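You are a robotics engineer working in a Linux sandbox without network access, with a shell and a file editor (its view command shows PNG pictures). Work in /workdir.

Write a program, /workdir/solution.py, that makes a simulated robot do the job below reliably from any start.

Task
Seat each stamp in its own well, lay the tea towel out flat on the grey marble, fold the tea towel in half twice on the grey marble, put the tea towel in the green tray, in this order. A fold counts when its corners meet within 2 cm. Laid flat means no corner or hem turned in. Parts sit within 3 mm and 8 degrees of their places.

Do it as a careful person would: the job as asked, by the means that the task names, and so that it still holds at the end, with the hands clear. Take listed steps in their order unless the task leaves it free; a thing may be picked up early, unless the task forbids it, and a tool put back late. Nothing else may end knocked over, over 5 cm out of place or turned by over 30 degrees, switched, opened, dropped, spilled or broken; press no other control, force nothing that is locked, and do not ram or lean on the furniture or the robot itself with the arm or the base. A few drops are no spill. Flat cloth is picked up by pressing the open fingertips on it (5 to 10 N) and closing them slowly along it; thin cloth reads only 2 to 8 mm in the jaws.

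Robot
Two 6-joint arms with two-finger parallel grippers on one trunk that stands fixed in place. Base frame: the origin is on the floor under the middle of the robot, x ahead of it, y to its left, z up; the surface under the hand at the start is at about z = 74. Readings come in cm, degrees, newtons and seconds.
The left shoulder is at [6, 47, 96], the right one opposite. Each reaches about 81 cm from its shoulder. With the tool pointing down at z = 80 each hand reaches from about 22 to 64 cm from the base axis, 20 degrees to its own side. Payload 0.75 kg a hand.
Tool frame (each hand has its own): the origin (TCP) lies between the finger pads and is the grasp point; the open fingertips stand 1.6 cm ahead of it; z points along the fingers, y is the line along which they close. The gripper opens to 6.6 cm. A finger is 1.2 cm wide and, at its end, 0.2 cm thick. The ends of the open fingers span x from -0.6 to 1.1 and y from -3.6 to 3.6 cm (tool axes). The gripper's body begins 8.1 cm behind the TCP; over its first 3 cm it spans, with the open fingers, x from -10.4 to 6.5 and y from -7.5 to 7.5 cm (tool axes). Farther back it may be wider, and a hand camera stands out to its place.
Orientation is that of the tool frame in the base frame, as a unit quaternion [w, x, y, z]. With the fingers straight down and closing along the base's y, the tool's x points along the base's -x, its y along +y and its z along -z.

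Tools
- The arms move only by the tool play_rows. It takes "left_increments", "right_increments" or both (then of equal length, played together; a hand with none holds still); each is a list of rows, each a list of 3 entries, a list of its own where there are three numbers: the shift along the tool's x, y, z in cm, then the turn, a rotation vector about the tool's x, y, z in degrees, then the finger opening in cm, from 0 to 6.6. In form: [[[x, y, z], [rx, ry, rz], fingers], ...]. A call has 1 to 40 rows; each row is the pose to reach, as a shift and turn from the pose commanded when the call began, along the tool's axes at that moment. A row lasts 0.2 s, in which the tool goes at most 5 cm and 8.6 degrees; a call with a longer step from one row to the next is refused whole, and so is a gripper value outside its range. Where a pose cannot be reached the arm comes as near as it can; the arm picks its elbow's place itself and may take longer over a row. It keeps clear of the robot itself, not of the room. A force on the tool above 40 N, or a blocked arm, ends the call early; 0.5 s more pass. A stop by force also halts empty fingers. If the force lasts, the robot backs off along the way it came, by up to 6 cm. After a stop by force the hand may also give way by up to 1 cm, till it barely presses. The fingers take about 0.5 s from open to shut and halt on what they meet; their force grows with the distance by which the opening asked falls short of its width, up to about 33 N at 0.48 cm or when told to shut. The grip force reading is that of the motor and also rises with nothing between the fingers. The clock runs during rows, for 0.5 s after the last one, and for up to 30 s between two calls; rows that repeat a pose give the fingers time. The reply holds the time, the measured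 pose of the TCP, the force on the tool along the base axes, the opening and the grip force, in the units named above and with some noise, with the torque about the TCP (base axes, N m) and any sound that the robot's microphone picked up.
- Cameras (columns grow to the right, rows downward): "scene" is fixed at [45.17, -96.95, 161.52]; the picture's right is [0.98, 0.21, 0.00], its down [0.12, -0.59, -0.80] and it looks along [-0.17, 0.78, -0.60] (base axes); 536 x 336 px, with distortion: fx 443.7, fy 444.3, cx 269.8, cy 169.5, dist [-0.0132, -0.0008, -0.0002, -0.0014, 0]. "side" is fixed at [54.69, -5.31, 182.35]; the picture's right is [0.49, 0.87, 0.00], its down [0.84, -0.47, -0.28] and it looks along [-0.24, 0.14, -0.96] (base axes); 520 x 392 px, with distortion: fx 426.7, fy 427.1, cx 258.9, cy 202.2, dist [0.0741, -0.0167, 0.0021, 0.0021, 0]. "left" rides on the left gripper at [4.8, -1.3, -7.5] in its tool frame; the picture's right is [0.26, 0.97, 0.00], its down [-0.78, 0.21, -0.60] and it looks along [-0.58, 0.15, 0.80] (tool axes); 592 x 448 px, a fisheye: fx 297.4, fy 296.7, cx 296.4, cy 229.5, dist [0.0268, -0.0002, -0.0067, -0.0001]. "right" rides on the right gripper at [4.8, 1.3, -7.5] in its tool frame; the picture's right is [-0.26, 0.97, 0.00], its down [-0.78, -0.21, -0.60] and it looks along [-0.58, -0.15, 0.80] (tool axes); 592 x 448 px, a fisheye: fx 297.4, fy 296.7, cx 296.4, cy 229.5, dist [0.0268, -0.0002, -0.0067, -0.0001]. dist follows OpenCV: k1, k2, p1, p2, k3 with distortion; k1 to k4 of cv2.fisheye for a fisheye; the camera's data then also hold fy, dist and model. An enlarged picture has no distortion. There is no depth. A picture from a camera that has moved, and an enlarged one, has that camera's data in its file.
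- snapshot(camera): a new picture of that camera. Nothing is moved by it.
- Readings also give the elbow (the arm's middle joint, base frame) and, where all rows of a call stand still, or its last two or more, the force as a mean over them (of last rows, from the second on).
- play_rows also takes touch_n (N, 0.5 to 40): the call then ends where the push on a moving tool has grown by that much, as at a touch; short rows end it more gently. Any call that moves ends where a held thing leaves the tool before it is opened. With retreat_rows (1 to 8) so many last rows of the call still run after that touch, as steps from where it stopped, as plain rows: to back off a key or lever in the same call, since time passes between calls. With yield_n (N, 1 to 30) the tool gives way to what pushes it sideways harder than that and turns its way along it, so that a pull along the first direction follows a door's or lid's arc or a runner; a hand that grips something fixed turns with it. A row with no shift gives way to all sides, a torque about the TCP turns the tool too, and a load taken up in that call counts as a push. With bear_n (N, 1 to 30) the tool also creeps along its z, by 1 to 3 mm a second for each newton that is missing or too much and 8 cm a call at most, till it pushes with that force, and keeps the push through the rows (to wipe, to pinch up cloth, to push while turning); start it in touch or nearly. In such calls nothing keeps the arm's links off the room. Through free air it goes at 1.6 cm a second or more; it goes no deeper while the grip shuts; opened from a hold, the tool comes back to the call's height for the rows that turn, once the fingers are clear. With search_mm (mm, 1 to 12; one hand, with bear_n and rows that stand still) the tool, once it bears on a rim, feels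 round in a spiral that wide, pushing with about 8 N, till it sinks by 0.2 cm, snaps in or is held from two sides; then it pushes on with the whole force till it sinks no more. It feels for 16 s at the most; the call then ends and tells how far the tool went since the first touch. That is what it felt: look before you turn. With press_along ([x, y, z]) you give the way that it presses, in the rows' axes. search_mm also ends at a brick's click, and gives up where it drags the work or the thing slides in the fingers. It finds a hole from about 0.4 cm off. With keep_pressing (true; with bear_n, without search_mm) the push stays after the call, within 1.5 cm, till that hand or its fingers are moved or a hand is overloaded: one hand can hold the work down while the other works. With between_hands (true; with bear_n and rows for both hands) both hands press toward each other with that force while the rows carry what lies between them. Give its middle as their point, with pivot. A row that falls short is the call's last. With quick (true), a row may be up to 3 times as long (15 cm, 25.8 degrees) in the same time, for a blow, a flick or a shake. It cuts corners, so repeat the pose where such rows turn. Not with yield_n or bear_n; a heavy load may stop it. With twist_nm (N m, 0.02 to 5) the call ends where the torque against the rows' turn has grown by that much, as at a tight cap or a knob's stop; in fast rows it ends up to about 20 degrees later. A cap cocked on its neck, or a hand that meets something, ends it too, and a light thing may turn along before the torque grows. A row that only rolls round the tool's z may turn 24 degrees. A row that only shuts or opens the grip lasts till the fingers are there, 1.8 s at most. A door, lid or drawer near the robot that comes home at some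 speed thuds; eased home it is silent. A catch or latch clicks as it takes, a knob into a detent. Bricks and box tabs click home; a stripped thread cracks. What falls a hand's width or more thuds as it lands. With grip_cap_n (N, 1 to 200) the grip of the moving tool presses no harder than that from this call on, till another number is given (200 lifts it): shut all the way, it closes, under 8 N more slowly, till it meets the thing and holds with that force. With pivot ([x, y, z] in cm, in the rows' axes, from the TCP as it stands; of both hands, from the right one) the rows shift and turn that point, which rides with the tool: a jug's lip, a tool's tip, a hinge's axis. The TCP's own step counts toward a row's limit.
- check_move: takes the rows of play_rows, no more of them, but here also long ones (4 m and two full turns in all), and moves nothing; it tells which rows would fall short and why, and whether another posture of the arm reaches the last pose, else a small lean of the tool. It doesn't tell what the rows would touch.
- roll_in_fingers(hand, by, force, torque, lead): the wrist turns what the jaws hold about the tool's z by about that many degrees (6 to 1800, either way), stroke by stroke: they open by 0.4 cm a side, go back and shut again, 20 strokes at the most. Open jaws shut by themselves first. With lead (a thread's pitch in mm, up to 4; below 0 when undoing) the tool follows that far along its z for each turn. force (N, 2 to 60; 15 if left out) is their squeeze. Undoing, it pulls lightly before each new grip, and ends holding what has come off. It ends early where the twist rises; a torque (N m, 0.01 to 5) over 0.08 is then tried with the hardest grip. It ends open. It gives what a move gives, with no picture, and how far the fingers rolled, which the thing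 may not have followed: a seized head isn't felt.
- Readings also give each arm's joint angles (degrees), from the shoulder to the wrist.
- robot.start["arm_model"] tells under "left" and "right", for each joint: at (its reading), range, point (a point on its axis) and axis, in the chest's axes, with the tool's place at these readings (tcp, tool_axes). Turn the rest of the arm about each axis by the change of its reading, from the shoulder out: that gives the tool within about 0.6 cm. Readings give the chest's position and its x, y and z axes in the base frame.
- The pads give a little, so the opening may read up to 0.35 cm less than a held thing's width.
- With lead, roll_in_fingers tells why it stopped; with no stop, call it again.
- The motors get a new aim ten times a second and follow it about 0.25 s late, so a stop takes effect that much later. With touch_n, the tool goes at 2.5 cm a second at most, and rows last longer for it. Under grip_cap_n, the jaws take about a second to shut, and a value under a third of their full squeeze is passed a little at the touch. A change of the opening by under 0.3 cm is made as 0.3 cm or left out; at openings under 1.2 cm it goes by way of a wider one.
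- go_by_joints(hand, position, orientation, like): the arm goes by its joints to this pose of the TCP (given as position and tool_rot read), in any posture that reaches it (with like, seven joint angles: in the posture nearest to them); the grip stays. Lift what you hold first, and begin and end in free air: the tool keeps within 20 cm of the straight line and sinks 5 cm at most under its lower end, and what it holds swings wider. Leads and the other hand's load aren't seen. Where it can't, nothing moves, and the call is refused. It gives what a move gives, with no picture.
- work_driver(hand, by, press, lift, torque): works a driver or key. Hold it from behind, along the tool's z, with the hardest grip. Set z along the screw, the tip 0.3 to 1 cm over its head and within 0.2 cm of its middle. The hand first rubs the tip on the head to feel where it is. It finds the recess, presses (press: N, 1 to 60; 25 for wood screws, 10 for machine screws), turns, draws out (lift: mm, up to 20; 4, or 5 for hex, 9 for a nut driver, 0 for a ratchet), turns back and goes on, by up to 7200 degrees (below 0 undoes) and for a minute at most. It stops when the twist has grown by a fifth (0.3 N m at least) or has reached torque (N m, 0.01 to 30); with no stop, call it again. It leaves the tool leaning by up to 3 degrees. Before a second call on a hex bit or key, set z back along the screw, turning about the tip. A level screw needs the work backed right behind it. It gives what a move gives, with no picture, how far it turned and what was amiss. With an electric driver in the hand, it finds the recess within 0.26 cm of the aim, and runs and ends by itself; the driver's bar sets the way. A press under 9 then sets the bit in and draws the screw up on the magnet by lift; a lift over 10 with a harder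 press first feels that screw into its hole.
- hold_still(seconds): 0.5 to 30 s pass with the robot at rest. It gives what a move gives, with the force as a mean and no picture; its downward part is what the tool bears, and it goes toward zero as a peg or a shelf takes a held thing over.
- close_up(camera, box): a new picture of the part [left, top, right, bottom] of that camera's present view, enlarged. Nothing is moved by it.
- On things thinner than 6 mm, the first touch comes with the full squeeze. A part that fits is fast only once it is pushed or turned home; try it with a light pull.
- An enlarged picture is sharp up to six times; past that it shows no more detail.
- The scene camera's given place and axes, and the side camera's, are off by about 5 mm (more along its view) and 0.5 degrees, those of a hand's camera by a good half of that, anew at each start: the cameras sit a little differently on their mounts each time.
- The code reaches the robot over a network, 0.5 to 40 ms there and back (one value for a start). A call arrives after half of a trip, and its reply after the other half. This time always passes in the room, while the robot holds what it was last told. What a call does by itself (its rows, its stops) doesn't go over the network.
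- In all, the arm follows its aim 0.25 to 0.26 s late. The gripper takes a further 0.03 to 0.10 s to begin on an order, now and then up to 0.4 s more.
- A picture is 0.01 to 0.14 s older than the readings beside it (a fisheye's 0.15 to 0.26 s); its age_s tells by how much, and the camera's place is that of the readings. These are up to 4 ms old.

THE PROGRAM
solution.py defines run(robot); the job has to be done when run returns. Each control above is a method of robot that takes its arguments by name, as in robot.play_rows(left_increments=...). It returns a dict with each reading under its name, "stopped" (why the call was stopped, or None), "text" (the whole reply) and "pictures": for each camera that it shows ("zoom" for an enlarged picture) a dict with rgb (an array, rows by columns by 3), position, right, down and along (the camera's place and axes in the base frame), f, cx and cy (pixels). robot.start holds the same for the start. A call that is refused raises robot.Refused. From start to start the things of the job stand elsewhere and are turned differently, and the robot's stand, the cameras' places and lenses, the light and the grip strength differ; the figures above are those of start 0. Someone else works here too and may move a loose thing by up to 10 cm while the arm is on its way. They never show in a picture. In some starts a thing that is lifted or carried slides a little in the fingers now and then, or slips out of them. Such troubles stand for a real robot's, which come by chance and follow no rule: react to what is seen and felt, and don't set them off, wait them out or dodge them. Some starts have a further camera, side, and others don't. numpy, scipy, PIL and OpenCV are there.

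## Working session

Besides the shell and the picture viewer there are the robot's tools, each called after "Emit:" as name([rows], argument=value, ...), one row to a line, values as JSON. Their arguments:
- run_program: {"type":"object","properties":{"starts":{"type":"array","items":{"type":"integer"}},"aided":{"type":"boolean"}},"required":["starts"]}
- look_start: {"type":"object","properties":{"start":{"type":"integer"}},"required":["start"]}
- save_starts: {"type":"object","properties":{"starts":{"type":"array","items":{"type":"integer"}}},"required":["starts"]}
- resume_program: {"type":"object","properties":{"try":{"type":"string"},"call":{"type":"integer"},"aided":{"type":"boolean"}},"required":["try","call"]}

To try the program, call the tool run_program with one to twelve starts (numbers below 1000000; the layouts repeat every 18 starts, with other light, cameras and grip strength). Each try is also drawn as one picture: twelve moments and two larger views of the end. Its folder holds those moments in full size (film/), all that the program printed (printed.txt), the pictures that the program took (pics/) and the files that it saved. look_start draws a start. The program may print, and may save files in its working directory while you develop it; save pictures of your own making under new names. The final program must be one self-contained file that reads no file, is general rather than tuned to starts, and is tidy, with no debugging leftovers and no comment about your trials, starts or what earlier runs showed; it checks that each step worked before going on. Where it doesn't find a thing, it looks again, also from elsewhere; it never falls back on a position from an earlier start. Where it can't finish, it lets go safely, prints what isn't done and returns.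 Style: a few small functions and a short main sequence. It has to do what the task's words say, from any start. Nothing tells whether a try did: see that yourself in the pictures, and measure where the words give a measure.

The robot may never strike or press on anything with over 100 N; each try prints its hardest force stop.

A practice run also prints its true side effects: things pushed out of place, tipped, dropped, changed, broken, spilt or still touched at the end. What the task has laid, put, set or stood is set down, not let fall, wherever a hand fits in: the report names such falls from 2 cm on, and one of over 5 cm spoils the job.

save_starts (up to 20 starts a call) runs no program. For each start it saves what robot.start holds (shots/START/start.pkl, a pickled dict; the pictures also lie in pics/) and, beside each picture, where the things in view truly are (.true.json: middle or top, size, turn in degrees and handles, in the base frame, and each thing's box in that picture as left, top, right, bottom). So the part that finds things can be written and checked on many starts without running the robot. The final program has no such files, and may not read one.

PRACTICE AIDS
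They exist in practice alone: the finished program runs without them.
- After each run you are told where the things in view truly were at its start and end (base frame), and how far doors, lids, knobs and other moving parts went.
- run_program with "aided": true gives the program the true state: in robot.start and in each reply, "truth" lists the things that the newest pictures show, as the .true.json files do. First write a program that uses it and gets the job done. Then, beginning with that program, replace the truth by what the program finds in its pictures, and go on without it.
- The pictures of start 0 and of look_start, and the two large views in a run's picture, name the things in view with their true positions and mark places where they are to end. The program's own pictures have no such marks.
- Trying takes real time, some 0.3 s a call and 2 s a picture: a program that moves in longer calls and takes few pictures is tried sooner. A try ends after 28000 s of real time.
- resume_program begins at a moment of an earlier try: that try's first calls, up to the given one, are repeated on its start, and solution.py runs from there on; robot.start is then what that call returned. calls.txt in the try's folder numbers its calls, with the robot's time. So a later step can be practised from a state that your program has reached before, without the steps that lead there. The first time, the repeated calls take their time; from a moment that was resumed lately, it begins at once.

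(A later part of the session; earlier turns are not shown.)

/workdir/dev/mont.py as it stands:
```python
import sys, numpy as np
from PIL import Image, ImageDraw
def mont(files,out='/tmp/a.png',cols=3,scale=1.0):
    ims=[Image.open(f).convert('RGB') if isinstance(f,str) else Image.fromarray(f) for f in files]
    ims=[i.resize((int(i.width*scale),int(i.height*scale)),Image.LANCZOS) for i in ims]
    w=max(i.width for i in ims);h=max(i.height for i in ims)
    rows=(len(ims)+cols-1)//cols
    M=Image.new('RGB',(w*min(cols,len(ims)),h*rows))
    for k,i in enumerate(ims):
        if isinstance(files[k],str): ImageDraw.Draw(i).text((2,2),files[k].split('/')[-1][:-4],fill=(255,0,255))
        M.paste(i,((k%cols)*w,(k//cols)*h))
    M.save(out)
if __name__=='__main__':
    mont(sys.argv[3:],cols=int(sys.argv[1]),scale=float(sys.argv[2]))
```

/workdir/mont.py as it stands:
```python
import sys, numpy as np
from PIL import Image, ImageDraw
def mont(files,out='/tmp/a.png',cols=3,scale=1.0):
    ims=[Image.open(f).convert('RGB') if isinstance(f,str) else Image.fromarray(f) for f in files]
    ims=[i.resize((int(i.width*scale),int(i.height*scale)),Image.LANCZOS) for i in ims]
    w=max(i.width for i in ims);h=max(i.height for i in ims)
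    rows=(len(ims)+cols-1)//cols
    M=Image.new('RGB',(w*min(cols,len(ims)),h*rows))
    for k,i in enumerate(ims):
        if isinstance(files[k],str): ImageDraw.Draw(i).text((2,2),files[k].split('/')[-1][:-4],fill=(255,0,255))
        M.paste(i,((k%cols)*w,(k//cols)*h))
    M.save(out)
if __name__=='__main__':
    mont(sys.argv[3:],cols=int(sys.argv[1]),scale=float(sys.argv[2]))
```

```bash
cd /workdir && ls runs/073_start0/film runs/073_start0/pics | head -60; cat runs/073_start0/printed.txt | head; sed -n 1,60p runs/026_start0/log.txt 2>/dev/null | cut -c1-250; ls runs | tr '\n' ' '
```

```text
runs/073_start0/film:
00_0s.png
01_19s.png
02_38s.png
03_56s.png
04_73s.png
05_95s.png
06_117s.png
07_146s.png
08_177s.png
09_212s.png
10_250s.png
11_290s.png

runs/073_start0/pics:
000_left.json
000_left.png
000_right.json
000_right.png
000_scene.json
000_scene.png
000_side.json
000_side.png
004_left.json
004_left.png
008_left.json
008_left.png
011_left.json
011_left.png
015_left.json
015_left.png
018_left.json
018_left.png
022_left.json
022_left.png
027_right.json
027_right.png
030_right.json
030_right.png
034_right.json
034_right.png
037_right.json
037_right.png
041_right.json
041_right.png
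044_right.json
044_right.png
052_zoom.json
052_zoom.png
057_zoom.json
057_zoom.png
063_zoom.json
063_zoom.png
067_zoom.json
067_zoom.png
071_left.json
071_left.png
097_zoom.json
097_zoom.png
101_zoom.json
resumed /workdir/runs/022_start0/cp_heap.pkl
[73.0s/118s] pinched left at [34.6  33.74 75.88] off [0. 0. 0.] F[1.4, 0.1, 11.5] gap 0.35 q[ 25  21 129   0  30 -65]
   tray  {'centre': [39.8, 46.5, 75.1], 'yaw': -97.0, 'tilt': 0, 'foot_top_z': [74.0, 76.2]}
[74.0s/123s] up left at [34.58 33.71 78.71] off [-0.02 -0.03 -0.17] F[-2.5, 0.1, -8.1] gap 0.26 q[ 25  16 129   0  35 -65]
   towel  [[40.7, 9.8, 74.1], [46.1, 22.7, 74.1], [33.7, 35.3, 75.8], [36.3, 27.6, 76.5]] 0.23 top 79.1
   tray  {'centre': [39.8, 46.5, 75.1], 'yaw': -97.0, 'tilt': 0, 'foot_top_z': [74.0, 76.2]}
[74.9s/127s] up left at [34.54 33.75 81.79] off [-0.06  0.01 -0.09] F[-1.3, -0.3, -8.3] gap 0.26 q[ 25  11 128   0  41 -65]
   towel  [[40.7, 9.9, 74.1], [46.1, 22.7, 74.1], [33.7, 35.4, 78.9], [36.1, 27.7, 78.1]] 0.22 top 82.2
   tray  {'centre': [39.8, 46.5, 75.1], 'yaw': -97.0, 'tilt': 0, 'foot_top_z': [74.0, 76.2]}
[75.9s/131s] up left at [34.59 33.74 84.79] off [-0.01 -0.   -0.08] F[-0.1, 1.2, -7.9] gap 0.26 q[ 25   7 126   0  47 -65]
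   towel  [[40.7, 9.9, 74.1], [46.1, 22.9, 74.1], [33.7, 35.5, 81.9], [36.3, 27.4, 79.6]] 0.22 top 85.0
   tray  {'centre': [39.8, 46.5, 75.1], 'yaw': -97.0, 'tilt': 0, 'foot_top_z': [74.0, 76.2]}
[76.8s/134s] up left at [34.56 33.71 87.7 ] off [-0.04 -0.03 -0.18] F[0.6, 0.0, -8.1] gap 0.26 q[ 25   3 124   0  53 -65]
   towel  [[40.3, 10.8, 74.1], [45.6, 24.2, 74.1], [33.7, 35.5, 84.8], [36.5, 27.4, 81.4]] 0.2 top 87.9
   tray  {'centre': [39.8, 46.5, 75.1], 'yaw': -97.0, 'tilt': 0, 'foot_top_z': [74.0, 76.2]}
[78.6s/142s] up left at [34.55 33.66 95.64] off [-0.05 -0.08 -0.24] F[0.5, 0.1, -8.1] gap 0.26 q[ 25  -5 116   0  68 -65]
   towel  [[40.7, 11.3, 74.1], [44.9, 25.7, 74.1], [33.6, 35.4, 92.8], [34.6, 20.0, 75.9]] 0.2 top 95.3
   tray  {'centre': [39.8, 46.5, 75.1], 'yaw': -97.0, 'tilt': 0, 'foot_top_z': [74.0, 76.2]}
[80.3s/151s] up left at [ 34.55  33.71 103.69] off [-0.05 -0.03 -0.19] F[1.2, -1.9, -7.0] gap 0.26 q[ 25  -8 104   0  84 -65]
   towel  [[41.1, 14.1, 74.1], [38.3, 37.9, 76.5], [33.6, 35.4, 100.8], [34.6, 25.4, 74.1]] 0.18 top 103.4
   tray  {'centre': [39.8, 46.5, 75.1], 'yaw': -97.0, 'tilt': 0, 'foot_top_z': [74.0, 76.2]}
002_start0 003_start0 004_start0 005_start3 006_start3 007_start3 008_start3 009_start3 010_start3 011_start3 012_start3 013_start3 014_start3 015_start3 016_start3 016_start4 017_start1 017_start3 017_start8 018_start3 019_start1 019_start3 020_start1 020_start3 021_start20 021_start25 021_start26 021_start31 021_start35 021_start47 022_start0 022_start13 022_start2 022_start5 022_start8 022_start9 026_start0 027_start2 028_start2 029_start2 030_start13 031_start13 032_start13 033_start13 034_start13 035_start13 036_start13 037_start13 038_start13 039_start13 040_start13 041_start13 042_start13 043_start13 044_start13 045_start13 046_start13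 047_start13 048_start13 049_start13 050_start13 051_start13 051_start2 051_start8 052_start0 052_start1 052_start13 052_start3 052_start4 052_start5 052_start8 052_start9 053_start5 054_start5 055_start5 056_start5 057_start5 058_start5 059_start5 060_start5 061_start5 062_start5 063_start5 064_start5 065_start5 066_start5 067_start5 068_start5 069_start5 070_start0 070_start1 070_start10 070_start11 070_start2 070_start3 070_start4 070_start5 070_start6 070_start7 070_start8 070_start9 071_start0 071_start1 071_start10 071_start11 071_start12 071_start14 071_start15 071_start16 071_start2 071_start6 071_start8 071_start9 072_start0 072_start1 072_start10 072_start11 072_start12 072_start15 072_start16 072_start17 072_start2 072_start6 072_start8 072_start9 073_start0 073_start10 073_start11 073_start15 073_start16 073_start17 073_start2 073_start3 073_start4 073_start7 073_start8 073_start9 
```

```bash
cd /workdir && cat dev/src/a_core.py
```

```text
"""Seat the biscuit stamps, then spread, fold and put away the tea towel.

Lengths are in cm, angles in degrees, and places in the robot's base frame.
"""
import itertools
from collections import namedtuple

import cv2
import numpy as np
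from scipy import ndimage
from scipy.optimize import least_squares, minimize
from scipy.spatial.transform import Rotation as Rot

TABLE = 74.0
HANDS = ("left", "right")
OTHER = {"left": "right", "right": "left"}
SIGN = {"left": -1, "right": 1}
SHOULDER = {"left": np.array([6.0, 47, 96]), "right": np.array([6.0, -47, 96])}
UPPER_ARM, FOREARM, HAND, CRANK = 30.58, 30.0, 19.97, 11.25
LIMITS = np.array([[-175, 175], [-104, 70], [CRANK + 26, 178], [-175, 175], [-105, 126], [-175, 175]])
FINGERTIP = 1.65
OPEN = 6.6


class Trouble(Exception):
    """A step did not work out."""


# ---------------------------------------------------------------- geometry

def vec(*values):
    return np.array(values, float)


def unit(v):
    return np.asarray(v, float) / max(np.linalg.norm(v), 1e-9)


def norm(v):
    return np.linalg.norm(v, axis=-1)


def wrap(angle, period=360):
    return (angle + period / 2) % period - period / 2


def bearing(v):
    return np.degrees(np.arctan2(v[1], v[0]))


def way(angle):
    return vec(np.cos(np.radians(angle)), np.sin(np.radians(angle)))


def at(point, z):
    return vec(point[0], point[1], z)


def rz(angle):
    return Rot.from_rotvec([0, 0, np.radians(angle)])


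def ry(angle):
    return Rot.from_rotvec([0, np.radians(angle), 0])


def tool(yaw, lean=0, toward=None):
    """Fingers down with the camera looking along yaw, then tipped by lean to point toward a bearing."""
    toward = yaw if toward is None else toward
    return rz(toward) * ry(-lean) * rz(yaw - toward) * ry(180)


def heading(hand, point):
    return bearing(np.asarray(point)[:2] - SHOULDER[hand][:2])


def forward(hand, q):
    """Pose of the tool for six joint angles."""
    s = SIGN[hand]
    base = rz(s * q[0])
    fore = base * ry(q[1] + q[2])
    turn = fore * rz(s * q[3]) * ry(q[4]) * rz(s * q[5])
    elbow = SHOULDER[hand] + (base * ry(q[1] + CRANK)).apply([0, 0, UPPER_ARM])
    return elbow + fore.apply([0, 0, FOREARM]) + turn.apply([0, 0, HAND]), turn


def inverse(hand, point, turn, near=None):
    """Joint angles for a pose of the tool, with the wrist as near to a given posture as it can be."""
    s = SIGN[hand]
    wrist = point - turn.apply([0, 0, HAND]) - SHOULDER[hand]
    span, swing = norm(wrist), bearing(wrist)
    tip = np.degrees(np.arctan2(norm(wrist[:2]), wrist[2]))
    inner, outer = (np.degrees(np.arccos(np.clip((a * a + span * span - b * b) / (2 * a * span), -1, 1)))
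                    for a, b in ((UPPER_ARM, FOREARM), (FOREARM, UPPER_ARM)))
    rest = (rz(swing) * ry(tip + outer)).inv() * turn
    along = rest.apply([0, 0, 1])
    roll, bend = bearing(along), np.degrees(np.arccos(np.clip(along[2], -1, 1)))
    postures = []
    for r, b in ((roll, bend), (wrap(roll + 180), -bend)):
        spin = bearing(((rz(r) * ry(b)).inv() * rest).apply([1, 0, 0]))
        postures.append(vec(s * swing, tip - inner - CRANK, inner + outer + CRANK, s * r, b, s * spin))
    return min(postures, key=lambda q: abs(q[3]) if near is None else np.abs(q - near)[3:].sum())


def room(hand, point, turn):
    """How many degrees the tightest joint has left at this pose."""
    q = inverse(hand, point, turn)
    return min((q - LIMITS[:, 0]).min(), (LIMITS[:, 1] - q).min())


def upright(hand, point, yaw=None, least=0):
    """The most upright turn of the tool with which the hand reaches the point."""
    toward = heading(hand, point)
    turns = [tool(toward if yaw is None else yaw, lean, toward) for lean in np.arange(least, 120, 2)]
    return next((turn for turn in turns if room(hand, point, turn) >= 5), turns[0])


def droop(q, sense):
    """How far short of their commands friction and weight leave joints that last moved in this sense."""
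    levers = np.sin(np.radians([q[1] + CRANK, q[1] + q[2], q[1] + q[2] + q[4]]))
    rising = vec(-0.16, 0.7 * levers[0] - 0.2, -0.15, -0.06, -0.15, -0.22)
    falling = vec(0.16, 0.25 + levers @ [1.65, 1.2, 0.3], 0.75, 0.06, 0.3, 0.22)
    return (rising + falling + sense * (rising - falling)) / 2


# ---------------------------------------------------------------- the robot

class Arms:
    """The robot, driven by the true poses of its tools rather than by the motors' readings."""

    def __init__(self, robot):
        self.robot, self.read = robot, dict(robot.start)
        self.error = {h: np.zeros(12) for h in HANDS}
        self.grip = {h: OPEN for h in HANDS}
        self.sense = {h: np.zeros(6) for h in HANDS}
        self.sent, self.aim, self.moving = {}, {}, False
        for hand in HANDS:
            self.forget_aim(hand)

    def motor_pose(self, hand):
        w, x, y, z = self.read[hand + "_tool_rot"]
        return vec(*self.read[hand + "_position"]), Rot.from_quat([x, y, z, w])

    def motor_joints(self, hand):
        return inverse(hand, *self.motor_pose(hand), np.delete(self.read[hand + "_joint angles"], 2))

    def joints(self, hand):
        return self.motor_joints(hand) + self.error[hand][:6]

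    def pose(self, hand):
        return forward(hand, self.joints(hand))

    def goal(self, hand):
        return forward(hand, self.aim[hand])

    def gap(self, hand):
        return self.read[hand + "_finger_gap"]

    def forget_aim(self, hand):
        """The robot has dropped its command for the place where the hand now is."""
        self.sent[hand], self.aim[hand] = self.motor_joints(hand), self.joints(hand)

    def recover_aim(self, hand):
        """Tell the robot's present command from where the hand hangs after a move through free air."""
        self.aim[hand] = self.joints(hand)
        self.sent[hand] = self.motor_joints(hand) - droop(self.aim[hand], self.sense[hand])

    def call(self, control, **arguments):
        reply = getattr(self.robot, control)(**arguments)
        self.read.update(reply)
        self.moving = control != "hold_still"
        return reply

    def wait(self, seconds=0.5):
        self.call("hold_still", seconds=seconds)

    def command(self, hand, q, before):
        """Motor angles that bring the joints from before to q."""
        change = q - before
        self.sense[hand] = np.where(np.abs(change) > 0.02, np.sign(change), self.sense[hand])
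        return q - self.error[hand][:6] - droop(q, self.sense[hand])

    def send(self, rows, **options):
        """Play rows of motor angles and opening. False if the robot stopped early."""
        table = {h: np.vstack([np.r_[self.sent[h], self.grip[h]], rows[h]]) for h in rows}
        parts = 1
        for hand, t in table.items():
            poses = [forward(hand, q) for q in t]
            steps = [max(norm(b[0] - a[0]) / 4.4, np.degrees((a[1].inv() * b[1]).magnitude()) / 7.6) for a, b in zip(poses, poses[1:])]
            parts = np.maximum(parts, np.maximum(steps, np.abs(np.diff(t, axis=0)).max(1) / 15))
        ticks = np.r_[0, np.cumsum(np.ceil(parts))]
        for first in np.arange(0, ticks[-1], 40):
            now = np.arange(first + 1, min(first + 40, ticks[-1]) + 1)
            increments = {}
            for hand, t in table.items():
                origin, axes = forward(hand, self.sent[hand])
                increments[hand + "_increments"] = played = []
                for row in np.transpose([np.interp(now, ticks, column) for column in t.T]):
                    point, turn = forward(hand, row)
                    played.append([axes.inv().apply(point - origin).tolist(),
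                                   np.degrees((axes.inv() * turn).as_rotvec()).tolist(), float(np.clip(row[6], 0, OPEN))])
                self.sent[hand], self.grip[hand] = row[:6], row[6]
            reply = self.call("play_rows", **increments, **options)
            cut = bool(reply["stopped"]) or "out of reach" in reply["text"]
            if cut or "bear_n" in options:
                for hand in rows:
                    self.forget_aim(hand)
            if cut:
                return False
        return True

    def follow(self, paths, step=2.5, **options):
        """Take the hands together along straight lines through (point, turn, opening); None keeps a value."""
        last = {h: (*self.goal(h), self.grip[h]) for h in paths}
        rows = {h: [] for h in paths}
        for stage in zip(*paths.values()):
            ends = {h: [old if new is None else new for new, old in zip(stop, last[h])] for h, stop in zip(paths, stage)}
            swings = {h: (last[h][1].inv() * ends[h][1]).as_rotvec() for h in paths}
            count = int(np.ceil(max(max(norm(ends[h][0] - last[h][0]) / step, np.degrees(norm(swings[h])) / 7, 0.5)
                                    for h in paths)))
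            for hand, share in itertools.product(paths, np.arange(1, count + 1) / count):
                (p0, turn, g0), (p1, _, g1) = last[hand], ends[hand]
                q = inverse(hand, p0 + share * (p1 - p0), turn * Rot.from_rotvec(share * swings[hand]), self.aim[hand])
                rows[hand].append(np.r_[self.command(hand, q, self.aim[hand]), g0 + share * (g1 - g0)])
                self.aim[hand] = q
            last = ends
        return self.send(rows, **options)

    def move(self, hand, point=None, turn=None, grip=None, **options):
        return self.follow({hand: [(point, turn, grip)]}, **options)

    def shift(self, hand, by, **options):
        return self.move(hand, self.goal(hand)[0] + by, **options)

    def fingers(self, hand, *openings, **options):
        return self.send({hand: [np.r_[self.sent[hand], g] for g in openings]}, **options)

    def jump(self, hand, point, turn):
        """Go through free air by the joints, which also changes the arm's posture where needed."""
        q = inverse(hand, point, turn)
        motors = self.command(hand, q, self.joints(hand))
        position, axes = forward(hand, motors)
        try:
            reply = self.call("go_by_joints", hand=hand, position=position.tolist(),
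                              orientation=np.roll(axes.as_quat(), 1).tolist(), like=np.insert(motors, 2, 0).tolist())
        except self.robot.Refused:
            return self.move(hand, point, turn)
        self.sent[hand], self.aim[hand] = motors, q
        if reply["stopped"]:
            self.forget_aim(hand)
        return not reply["stopped"]

    def sink(self, hand, point, give=0.55):
        """Go down to a point in stages. False if the hand is held up on the way."""
        start = self.goal(hand)[0]
        stages = max(1, int(np.ceil(norm(point - start) / 1.8)))
        for share in np.arange(1, stages + 1) / stages:
            if not self.move(hand, start + share * (point - start), step=0.7) or self.pose(hand)[0][2] > self.goal(hand)[0][2] + give:
                return False
        return True

    def lower_onto(self, hand, point, turn, within=0.05, tries=3):
        """Come down to a point from just above it, anew and corrected until the hand is really there."""
        aim, back = point, at(0.6 * way(heading(hand, point) + 135), 1.6)
        for _ in range(tries):
            if not self.follow({hand: [(aim + back, turn, None), (aim + back / 3, None, None), (aim, None, None)]}, step=0.9):
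                return False
            miss = point - self.pose(hand)[0]
            if norm(miss * [1, 1, 0.2]) < within:
                break
            aim = aim + 0.8 * miss
        return True

    def park(self, hand):
        point = vec(26, -58 * SIGN[hand], 104)
        self.jump(hand, point, upright(hand, point))

    def look(self, hand, around=None):
        """A picture from a hand's camera, with its true place; enlarged to the given points, if any."""
        if self.moving:
            self.wait()
        if around is None:
            picture = self.robot.snapshot(camera=hand)["pictures"][hand]
        else:
            spots = project(self.camera(hand), around)
            size = vec(*self.robot.start["pictures"][hand]["rgb"].shape[1::-1])
            box = np.r_[np.clip(spots.min(0), 0, size - 40), np.clip(spots.max(0), 40, size)]
            picture = self.robot.close_up(camera=hand, box=box.tolist())["pictures"]["zoom"]
        return corrected(dict(picture, rgb=brightened(picture["rgb"])), hand, self.motor_joints(hand), self.error[hand])

    def camera(self, hand):
        """Where the hand's camera now is, without taking a picture."""
        first = Arms(self.robot).motor_pose(hand)
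        picture = carried(self.robot.start["pictures"][hand], first, self.motor_pose(hand))
        return corrected(picture, hand, self.motor_joints(hand), self.error[hand])


# ---------------------------------------------------------------- cameras

def brightened(rgb):
    """The picture as it is, or smoothed and scaled up if the camera gave it far too little light."""
    level = np.percentile(rgb, 75)
    return rgb if level > 70 else np.uint8(np.minimum(cv2.GaussianBlur(np.float32(rgb), (0, 0), 1) * 160 / max(level, 1), 255))


def carried(camera, old, new):
    """The camera after the frame that it rides on has gone from one pose to another."""
    turn = new[1] * old[1].inv()
    axes = {name: turn.apply(vec(*camera[name])) for name in ("right", "down", "along")}
    return dict(camera, position=new[0] + turn.apply(camera["position"] - old[0]), **axes)


def corrected(camera, hand, q, error):
    """A hand camera's true place, given the errors of the six joints and of its mount."""
    point, turn = forward(hand, q + error[:6])
    true = point + turn.apply(error[6:9]), turn * Rot.from_rotvec(np.radians(error[9:]))
    return carried(camera, forward(hand, q), true)


def project(camera, points):
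    """Pixels at which points show."""
    offset = np.asarray(points, float) - camera["position"]
    x, y, z = (offset @ camera[name] for name in ("right", "down", "along"))
    k = camera.get("dist")
    if camera.get("model") == "fisheye":
        r = np.hypot(x, y) + 1e-9
        t = np.minimum(np.arctan2(r, z), 1.4)
        bent = t * np.polyval([*k[::-1], 1], t * t) / r
        u, v = x * bent, y * bent
    else:
        u, v = x / np.maximum(z, 1e-3), y / np.maximum(z, 1e-3)
        if k is not None:
            r2 = np.minimum(u * u + v * v, 1)
            g = np.polyval([k[4], k[1], k[0], 1], r2)
            u, v = u * g + 2 * k[2] * u * v + k[3] * (r2 + 2 * u * u), v * g + k[2] * (r2 + 2 * v * v) + 2 * k[3] * u * v
    return np.stack([camera["f"] * u + camera["cx"], camera.get("fy", camera["f"]) * v + camera["cy"]], -1)


def grid(low, high, z, scale):
    """Points of a level plane: rows run along x and columns along y, scale to the cm."""
    x, y = np.meshgrid(np.arange(low[0], high[0], 1 / scale), np.arange(low[1], high[1], 1 / scale), indexing="ij")
    return np.dstack([x, y, np.full_like(x, z)])


def redraw(camera, points):
    """The colours that the picture shows at a grid of points; black outside of it."""
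    spots = project(camera, points).astype(np.float32)
    return cv2.remap(np.asarray(camera["rgb"]), spots[..., 0], spots[..., 1], cv2.INTER_LINEAR)


def blueness(rgb):
    return np.log((rgb[..., 2] + 8.0) / (rgb[..., 0] + 8.0))


# ---------------------------------------------------------------- calibration

CALIBRATION_VIEWS = [(32, 4, 93, 0, 0), (42, 10, 94, 85, 0), (50, 5, 96, 0, 30),
                     (44, 9, 90, -85, 10), (36, 12, 101, 40, 0), (46, 0, 92, -40, 20)]


def table_marks(picture):
    """Distinct spots in the grain of the worktop: their places and their looks."""
    centre = picture["position"]
    points = grid(centre - 30, centre + 30, TABLE, 8)
    rgb = redraw(picture, points)
    grey = np.log(rgb.mean(2, dtype=np.float32) + 10)
    grain = np.uint8(np.clip(128 + 700 * (cv2.GaussianBlur(grey, (0, 0), 1) - cv2.GaussianBlur(grey, (0, 0), 10)), 0, 255))
    plain = (rgb.min(2) > 40) & (np.abs(blueness(rgb)) < 0.7) & (norm((points - centre)[..., :2]) < 1.7 * (centre[2] - TABLE))
    sift = cv2.SIFT_create(1500, contrastThreshold=0.015)
    found = sift.detect(grain, cv2.erode(np.uint8(plain), np.ones((13, 13))))
    marks, looks = sift.compute(grain, [cv2.KeyPoint(*spot, size, 0, 0, octave)
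                                        for spot, size, octave in {(m.pt, m.size, m.octave) for m in found}])
    return points[0, 0] + np.reshape([[m.pt[1] / 8, m.pt[0] / 8, 0] for m in marks], (-1, 3)), looks


def same_marks(first, second):
    """Places of the marks that two pictures share."""
    (here, a), (there, b) = first, second
    if min(len(here), len(there)) < 5:
        return here[:0], there[:0]
    unlike = (a * a).sum(1)[:, None] + (b * b).sum(1) - 2 * a @ b.T
    unlike[norm(here[:, None] - there) > 7] = 1e9
    best, two = unlike.argmin(1), np.partition(unlike, 1, axis=1)
    sure = (two[:, 0] < 0.55 * two[:, 1]) & (two[:, 1] < 1e9) & (unlike.argmin(0)[best] == np.arange(len(best)))
    return here[sure], there[best[sure]]


def fit_errors(views):
    """Joint and mount errors of both arms that make all views agree, and how many marks then do."""
    pairs = [(i, j, *same_marks(views[i][3], views[j][3])) for i, j in itertools.combinations(range(len(views)), 2)]
    spread = np.tile([1.5, 1, 1, 4, 2, 4] + [0.3] * 6, 2)

    def misses(errors):
        seen = [(picture, corrected(picture, hand, q, errors.reshape(2, 12)[HANDS.index(hand)])) for hand, q, picture, _ in views]
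        turns = [np.linalg.solve(*([c["right"], c["down"], c["along"]] for c in pair)) for pair in seen]

        def on_table(i, marks):
            rays, eye = (marks - seen[i][0]["position"]) @ turns[i], seen[i][1]["position"]
            return eye[:2] + rays[:, :2] * (TABLE - eye[2]) / rays[:, 2:]
        return np.vstack([on_table(i, a) - on_table(j, b) for i, j, a, b in pairs])

    errors = np.zeros(24)
    for tolerance in (3, 1.5, 0.7, 0.3, 0.15, 0.1, 0.1):
        trust = 1 / np.sqrt(1 + (norm(misses(errors)) / tolerance) ** 2)[:, None]
        errors = least_squares(lambda e: np.r_[(trust * misses(e)).ravel(), 0.3 * e / spread], errors, max_nfev=3).x
    return errors.reshape(2, 12), int((norm(misses(errors)) < 0.25).sum())


def calibrate(arms):
    """Learn how the tools truly stand, from views of the worktop in varied postures."""
    views = []
    arms.park("right")
    for extra in (0, 8):
        for hand in HANDS:
            for x, y, z, spin, lean in CALIBRATION_VIEWS:
                point = vec(x, -SIGN[hand] * (y + extra) + 8, z + extra / 2)
                arms.jump(hand, point, upright(hand, point, heading(hand, point) + spin, lean))
                picture = arms.look(hand)
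                views.append((hand, arms.motor_joints(hand), picture, table_marks(picture)))
            arms.park(hand)
        errors, agreeing = fit_errors(views)
        if agreeing > 300:
            arms.error = dict(zip(HANDS, errors))
            for hand in HANDS:
                arms.aim[hand] = arms.joints(hand)
            return [corrected(picture, hand, q, arms.error[hand]) for hand, q, picture, _ in views]
    raise Trouble("the hand cameras could not be calibrated")
```

```bash
cd /workdir && ls runs/073_start0/pics/*.png | tr '\n' ' '; sed -n 55,110p runs/073_start0/calls.txt | cut -c1-150; python3 dev/mont.py 2 1.2 runs/073_start0/film/04_73s.png runs/073_start0/film/05_95s.png runs/073_start0/pics/067_zoom.png runs/073_start0/pics/071_left.png
```

```text
runs/073_start0/pics/000_left.png runs/073_start0/pics/000_right.png runs/073_start0/pics/000_scene.png runs/073_start0/pics/000_side.png runs/073_start0/pics/004_left.png runs/073_start0/pics/008_left.png runs/073_start0/pics/011_left.png runs/073_start0/pics/015_left.png runs/073_start0/pics/018_left.png runs/073_start0/pics/022_left.png runs/073_start0/pics/027_right.png runs/073_start0/pics/030_right.png runs/073_start0/pics/034_right.png runs/073_start0/pics/037_right.png runs/073_start0/pics/041_right.png runs/073_start0/pics/044_right.png runs/073_start0/pics/052_zoom.png runs/073_start0/pics/057_zoom.png runs/073_start0/pics/063_zoom.png runs/073_start0/pics/067_zoom.png runs/073_start0/pics/071_left.png runs/073_start0/pics/097_zoom.png runs/073_start0/pics/101_zoom.png runs/073_start0/pics/105_zoom.png runs/073_start0/pics/108_zoom.png runs/073_start0/pics/127_zoom.png runs/073_start0/pics/136_zoom.png runs/073_start0/pics/145_zoom.png runs/073_start0/pics/154_zoom.png runs/073_start0/pics/179_zoom.png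 runs/073_start0/pics/190_zoom.png runs/073_start0/pics/194_zoom.png 55 63.8 s go_by_joints
56 64.8 s hold_still
57 64.9 s close_up
58 67.5 s go_by_joints
59 68.5 s hold_still
60 68.6 s snapshot
61 69.9 s play_rows
62 71.1 s play_rows
63 72.2 s play_rows
64 73.3 s play_rows
65 74.3 s play_rows
66 75.8 s play_rows
67 78.3 s play_rows
68 79.5 s play_rows
69 80.2 s go_by_joints
70 87.0 s play_rows
71 88.5 s hold_still
72 94.9 s play_rows
73 98.2 s play_rows
74 104.6 s play_rows
75 105.9 s play_rows
76 106.7 s go_by_joints
77 107.7 s play_rows
78 109.6 s go_by_joints
79 110.7 s hold_still
80 110.7 s close_up
81 111.7 s play_rows
82 112.7 s go_by_joints
83 113.7 s hold_still
84 113.7 s close_up
85 116.0 s go_by_joints
86 117.0 s hold_still
87 117.0 s close_up
88 118.7 s play_rows
89 119.7 s hold_still
90 119.8 s close_up
91 123.3 s play_rows
92 124.5 s play_rows
93 125.6 s play_rows
94 126.8 s play_rows
95 127.9 s play_rows
96 129.4 s play_rows
97 136.0 s play_rows
98 137.1 s play_rows
99 137.9 s go_by_joints
100 146.5 s play_rows
101 148.0 s hold_still
102 154.3 s play_rows
103 156.9 s go_by_joints
104 157.9 s hold_still
105 157.9 s close_up
106 161.1 s go_by_joints
107 166.7 s play_rows
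108 168.2 s hold_still
109 174.8 s play_rows
110 177.3 s go_by_joints
```

View /tmp/a.png

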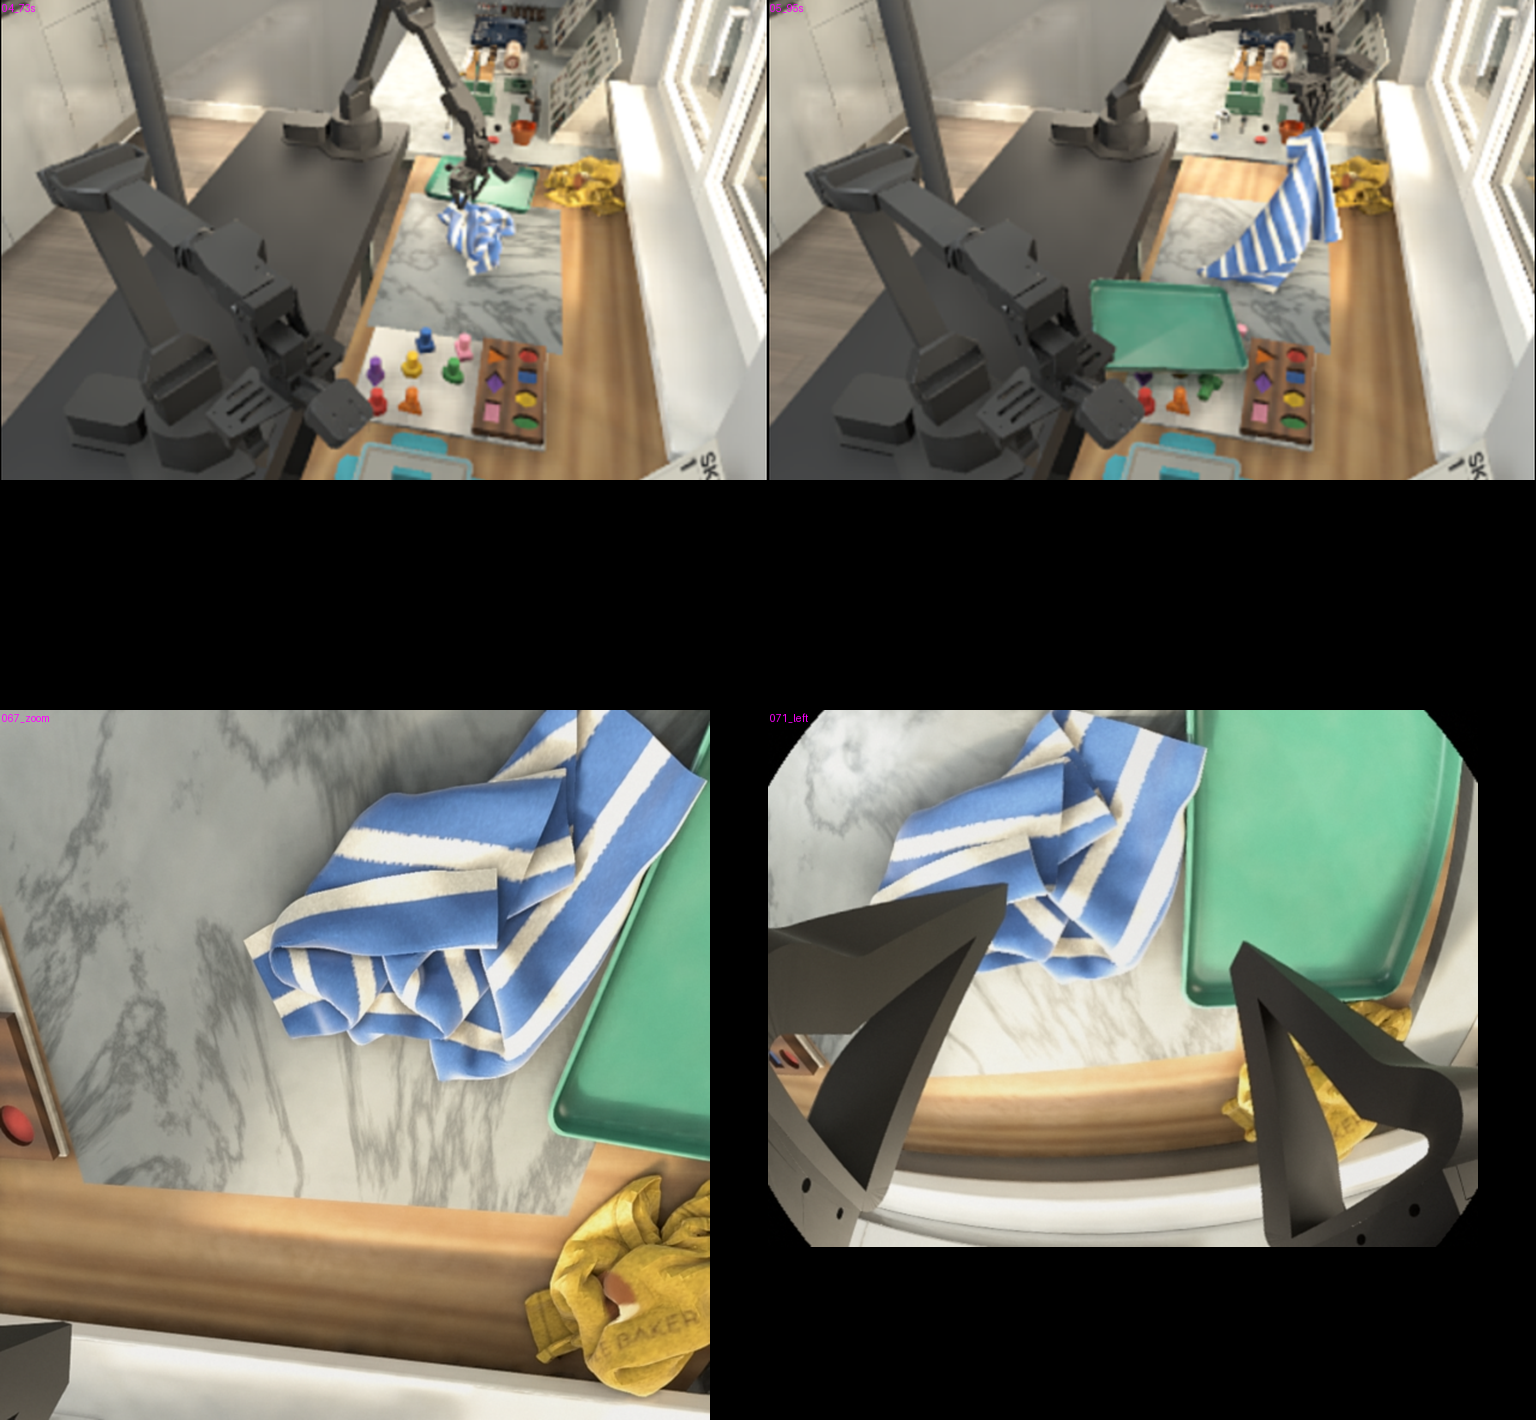

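```bash
cd /workdir
for s in 3 7 8 17 10 11 16 4; do ls runs/073_start$s/dbg/*survey.jpg; done | tr '\n' ' '; echo; python3 dev/mont.py 4 0.95 $(for s in 3 7 8 17; do ls runs/073_start$s/dbg/*survey.jpg | sed -n 2p; done) $(for s in 3 10 8 17; do ls runs/073_start$s/dbg/*survey.jpg | sed -n 3p; done)
```

```text
runs/073_start3/dbg/001_survey.jpg runs/073_start3/dbg/008_survey.jpg runs/073_start3/dbg/016_survey.jpg runs/073_start7/dbg/001_survey.jpg runs/073_start7/dbg/009_survey.jpg runs/073_start7/dbg/010_survey.jpg runs/073_start8/dbg/001_survey.jpg runs/073_start8/dbg/008_survey.jpg runs/073_start8/dbg/011_survey.jpg runs/073_start17/dbg/001_survey.jpg runs/073_start17/dbg/008_survey.jpg runs/073_start17/dbg/011_survey.jpg runs/073_start10/dbg/001_survey.jpg runs/073_start10/dbg/006_survey.jpg runs/073_start10/dbg/012_survey.jpg runs/073_start11/dbg/001_survey.jpg runs/073_start11/dbg/007_survey.jpg runs/073_start11/dbg/008_survey.jpg runs/073_start16/dbg/001_survey.jpg runs/073_start16/dbg/007_survey.jpg runs/073_start16/dbg/008_survey.jpg runs/073_start4/dbg/001_survey.jpg runs/073_start4/dbg/008_survey.jpg runs/073_start4/dbg/009_survey.jpg 
```

View /tmp/a.png

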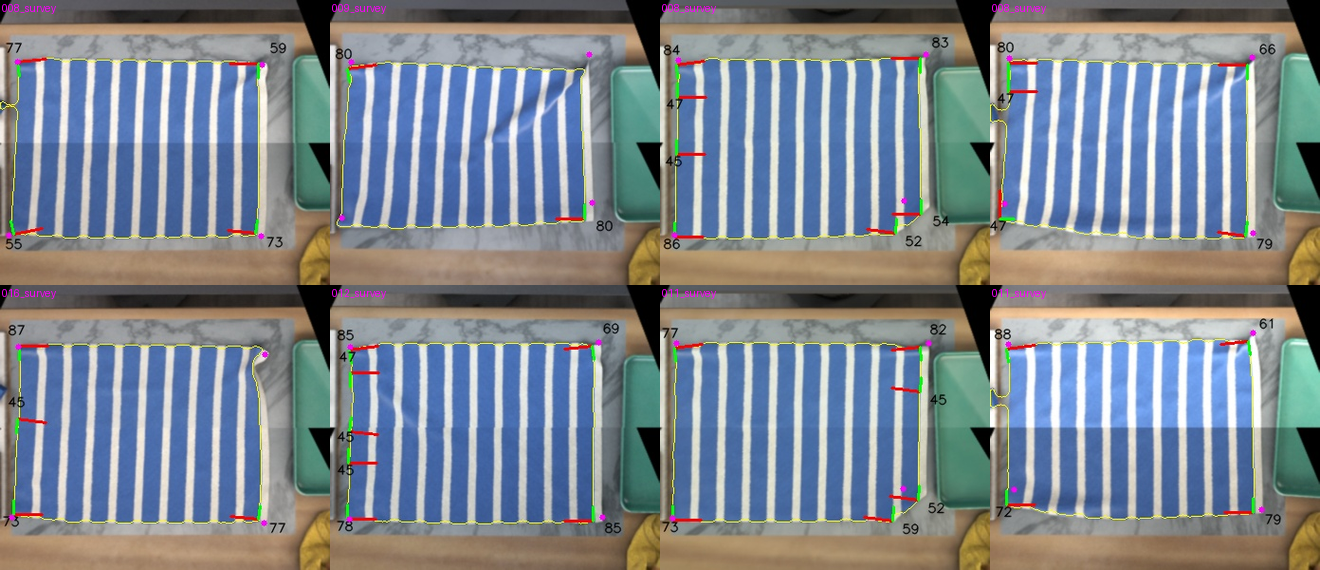

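```bash
cd /workdir && python3 dev/brief.py runs/072_start* 2>&1 | grep -v '^ *$' | grep -v 'middle line' | cut -c1-330; sed -n '/^def trail/,/^def stretch/p' dev/src_072/e_cloth.py
```

```text
runs/072_start0 
  66s SURVEY 0.24 mis18.54 18.54 z[0.0,0.0,0.0,2.7] | L:c0@2.6/w3.4/l1 ok[0.26]; 0.73,1,36; none; 
  !the fingers met something beside the towel; starting anew
  160s SURVEY 0.29 mis19.53 19.53 z[0.7,0.4,2.4,0.0] | 
  !FAILED Trouble('the towel could not be laid flat')
  END 160 /887
runs/072_start1 
  65s SURVEY 0.21 mis18.63 18.63 z[0.0,0.0,0.0,1.5] | L:c0@2.7/w3.4/l0 ok[0.26]; 0.82,1,30; none; none; R:c2@0.9/w3.4/l3 ok[0.26]; 0.9,1,12; span48.0; 
  190s SURVEY 0.54 mis9.4 9.4 z[0.2,0.0,1.8,0.2] | L:c3@3.4/w3.4/l1 ok[0.13]; L:c3@3.5/w4.2/l1 ok[0.22]; 0.82,-1,-138; span40.7; 
  267s SURVEY 0.97 mis1.03 12.31 z[2.1,0.4,1.1,0.0] | 
  !note: 276.9 play_rows ["right hand out of reach, approached as far as the arm can: row 7 (row 7: the arm would
  289s SURVEY 0.97 mis1.02 12.28 z[2.1,0.4,1.1,0.0] | 
  !note: 297.7 play_rows ["right hand out of reach, approached as far as the arm can: row 7 (row 7: the arm would
  310s SURVEY 0.97 mis1.01 12.27 z[2.1,0.4,1.1,0.0] | 
  !note: 318.3 play_rows ["right hand out of reach, approached as far as the arm can: row 7 (row 7: the arm would
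  330s SURVEY 0.97 mis0.95 12.31 z[2.1,0.4,1.1,0.0] | 
  !note: 339.5 play_rows ["right hand out of reach, approached as far as the arm can: row 9 (row 9: the arm would
  352s SURVEY 0.97 mis1.01 12.3 z[2.1,0.4,1.1,0.0] | 
  !note: 360.4 play_rows ["right hand out of reach, approached as far as the arm can: row 7 (row 7: the arm would
  372s SURVEY 0.97 mis0.99 12.3 z[2.1,0.4,1.1,0.0] | 
  !FAILED Trouble('the towel could not be brought into reach')
  END 372 /1633
runs/072_start10 
  67s SURVEY 0.21 mis16.19 15.58 z[0.0,0.0,0.0,3.4] | L:c0@2.2/w3.4/l0 ok[0.27]; 0.68,1,36; none; none; none; none; none; none; none; none; R:c2@1.5/w3.4/l1 ok[0.26]; 0.77,1,0; span48.0; 
  277s SURVEY 0.5 mis11.6 11.6 z[3.1,0.5,2.7,0.3] | L:c3@2.1/w3.4/l0 ok[0.38]; 0.55,-1,-96; span40.6; 
  327s SURVEY 0.49 mis10.71 10.71 z[0.0,0.0,0.3,0.2] | 
  !FAILED Trouble('the towel could not be laid flat')
  END 327 /1661
runs/072_start11 
  65s SURVEY 0.2 mis17.84 17.84 z[0.0,0.0,0.0,3.7] | L:c0@2.1/w3.4/l1 ok[0.27]; 0.83,1,24; none; none; none; none; none; none; none; none; none; none; 
  !no trailing corner of the towel was found; starting anew
  244s SURVEY 0.22 mis21.51 21.51 z[3.3,0.5,0.0,2.3] | 
  !FAILED Trouble('the towel could not be laid flat')
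  END 244 /1248
runs/072_start12 
  65s SURVEY 0.21 mis19.98 19.98 z[0.0,0.0,0.0,1.3] | L:c0@1.4/w3.4/l1 ok[0.24]; 0.81,1,30; R:c2@1.2/w3.4/l1 ok[0.24]; 0.86,1,0; span47.9; 
  161s SURVEY 0.54 mis11.91 11.91 z[5.3,0.9,0.5,0.0] | L:c3@2.8/w3.4/l1 ok[0.24]; 0.72,-1,-138; span40.5; 
  211s SURVEY 0.98 mis0.72 12.33 z[0.2,0.0,0.1,0.0] | 
  234s SURVEY 0.97 mis1.29 12.57 z[0.2,0.0,0.1,0.0] | 
  255s SURVEY 0.97 mis1.53 12.67 z[0.1,0.0,0.1,0.0] | 
  L:c2@20.1/w3.4/l7 ok[0.24]; R:c1@19.7/w3.4/l15 ok[0.24]; L:c1@23.7/w6.4/l1 ok[0.41]; 
  !note: 346.9 play_rows ['right hand out of reach, approached as far as the arm can: row 14 (row 14: the arm wou
  !FAILED Trouble('the fingers met something beside the towel')
  END 349 None
runs/072_start15 
  65s SURVEY 0.2 mis16.98 15.54 z[0.0,0.0,0.0,3.1] | L:c0@2.8/w3.4/l1 ok[0.15]; 0.6,1,30; none; none; none; none; none; none; none; none; none; R:c2@1.8/w3.4/l23 ok[0.23]; 0.64,1,24; span42.2; 
  274s SURVEY 0.53 mis11.96 4.61 z[0.0,0.0,0.3,0.0] | L:c0@2.9/w3.4/l1 ok[0.27]; 0.79,-1,-90; span40.8; 
  323s SURVEY 0.63 mis16.25 11.46 z[0.0,0.0,0.0,0.3] | 
  !FAILED Trouble('the towel could not be laid flat')
  END 323 /1704
runs/072_start16 
  66s SURVEY 0.21 mis18.19 18.19 z[0.0,0.0,0.0,2.0] | L:c0@2.2/w3.4/l1 ok[0.29]; 0.83,1,30; none; none; none; none; none; none; none; none; none; none; 
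  !no trailing corner of the towel was found; starting anew
  245s SURVEY 0.27 mis17.93 17.93 z[2.0,0.0,0.0,0.7] | 
  !FAILED Trouble('the towel could not be laid flat')
  END 245 /1220
runs/072_start17 
  67s SURVEY 0.21 mis17.41 17.41 z[0.0,0.1,0.0,2.4] | L:c0@1.8/w3.4/l1 ok[0.23]; 0.85,1,36; none; none; none; none; none; none; none; none; none; none; 
  !no trailing corner of the towel was found; starting anew
  249s SURVEY 0.3 mis13.29 13.29 z[0.2,0.0,0.4,0.0] | 
  !FAILED Trouble('the towel could not be laid flat')
  END 249 /1240
runs/072_start2 
  68s SURVEY 0.2 mis16.63 16.56 z[0.0,0.0,0.0,2.5] | none; L:c2@0.8/w3.4/l1 ok[0.26]; 0.82,1,-126; none; none; R:c0@2.6/w3.4/l11 ok[0.26]; 0.71,1,6; span48.0; 
  191s SURVEY 0.57 mis8.46 8.46 z[2.1,0.0,0.4,0.6] | L:c1@1.2/w3.4/l1 ok[0.3]; 0.76,-1,-138; span40.7; 
  243s SURVEY 0.97 mis0.87 12.13 z[0.1,0.3,0.2,0.0] | 
  267s SURVEY 0.82 mis6.76 12.79 z[0.1,0.2,-0.3,0.3] | 
  288s SURVEY 0.82 mis6.86 12.42 z[0.1,0.2,-0.6,0.4] | 
  L:c1@20.2/w3.4/l1 ok[0.22]; R:c3@10.3/w3.4/l15 ok[0.26]; R:c3@22.4/w6.4/l17 ok[0.3]; L:c3@11.9/w6.4/l1 ok[0.44]; 
  ![421.8s/1975s] shut left at [40.92 11.46 76.27] off [ 0.11 -0.23  0.36] F[-13.5, 5.5, 8.5] gap 0.33 q[ 32  58 
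  !shut [[23.9,20.0,74.1],[25.6,21.6,74.1],[25.8,23.7,74.3],[26.4,22.8,74.1]] 77.3 MAX 4.2 01/23 2.3 1.1 03/12 3.
  ok[0.3]; 
  !end [[34.0,45.5,76.2],[32.2,45.7,75.1],[29.8,45.8,74.7],[30.7,46.5,74.6]] 77.2 MAX 4.5 01/23 2.1 1.1 03/12 3.8
  !tray  {'centre': [39.6, 56.6, 75.1], 'yaw': -78.0, 'tilt': 0, 'foot_top_z': [74.0, 76.2]}
  END 423 /1979
runs/072_start6 
  65s SURVEY 0.22 mis17.27 17.27 z[0.0,0.0,0.0,2.7] | L:c0@1.9/w3.4/l1 ok[0.25]; 0.68,1,18; none; none; none; R:c2@1.4/w3.4/l1 ok[0.25]; 0.93,1,24; span48.0; 
  188s SURVEY 0.5 mis7.65 6.89 z[0.4,0.0,2.4,0.0] | L:c3@2.9/w3.4/l1 ok[0.25]; 0.67,-1,-132; span40.7; 
  238s SURVEY 0.96 mis0.99 12.08 z[0.6,0.1,0.8,0.0] | 
  261s SURVEY 0.98 mis0.96 12.57 z[0.6,0.1,0.8,0.0] | 
  282s SURVEY 0.97 mis1.54 12.76 z[0.6,0.1,0.7,0.0] | 
  L:c3@20.3/w3.4/l1 ok[0.25]; R:c1@20.3/w3.4/l15 ok[0.28]; L:c1@23.8/w6.4/l1 ok[0.32]; R:c1@12.8/w6.4/l9 ok[0.39]; 
  ![426.2s/1954s] shut left at [40.31 12.13 76.18] off [ 0.05 -0.12  0.27] F[-15.9, 8.6, 7.4] gap 0.39 q[ 32  58 
  !shut [[26.2,1.6,74.1],[25.7,2.0,74.3],[24.4,2.0,74.2],[25.5,1.6,74.7]] 76.5 MAX 1.8 01/23 0.7 1.3 03/12 0.9 1.
  ok[0.35]; 
  !end [[50.5,41.7,74.5],[50.3,41.5,74.7],[50.4,40.7,74.8],[50.8,41.9,75.1]] 76.0 MAX 1.3 01/23 0.3 1.3 03/12 0.7
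  !tray  {'centre': [39.9, 48.6, 75.1], 'yaw': -92.0, 'tilt': 0, 'foot_top_z': [74.0, 76.2]}
  END 427 /1958
runs/072_start8 
  65s SURVEY 0.21 mis16.26 16.26 z[0.0,0.0,0.0,2.9] | L:c0@2.4/w3.4/l13 ok[0.27]; 0.84,1,30; none; none; none; none; R:c2@2.7/w3.4/l1 ok[0.42]; 0.64,1,18; span47.8; 
  209s SURVEY 0.53 mis9.47 9.47 z[0.0,0.2,1.8,0.0] | L:c3@2.4/w3.4/l1 ok[0.27]; 0.73,-1,-126; span40.2; 
  258s SURVEY 0.85 mis3.82 11.18 z[0.3,0.0,0.0,0.0] | 
  !FAILED Trouble('the towel could not be laid flat')
  END 258 /1501
runs/072_start9 
  64s SURVEY 0.2 mis17.91 17.91 z[0.0,0.0,0.0,3.3] | L:c0@1.9/w3.4/l1 ok[0.27]; 0.65,1,30; none; none; none; none; R:c2@6.0/w3.4/l7 ok[0.35]; 0.62,1,30; span46.6; 
  211s SURVEY 0.64 mis9.6 11.34 z[0.1,0.0,2.8,0.2] | L:c3@2.6/w3.4/l1 ok[0.23]; 0.78,-1,-126; span40.7; 
  260s SURVEY 0.75 mis9.71 12.67 z[0.3,0.0,0.0,0.0] | 
  !FAILED Trouble('the towel could not be laid flat')
  END 260 /1561
```

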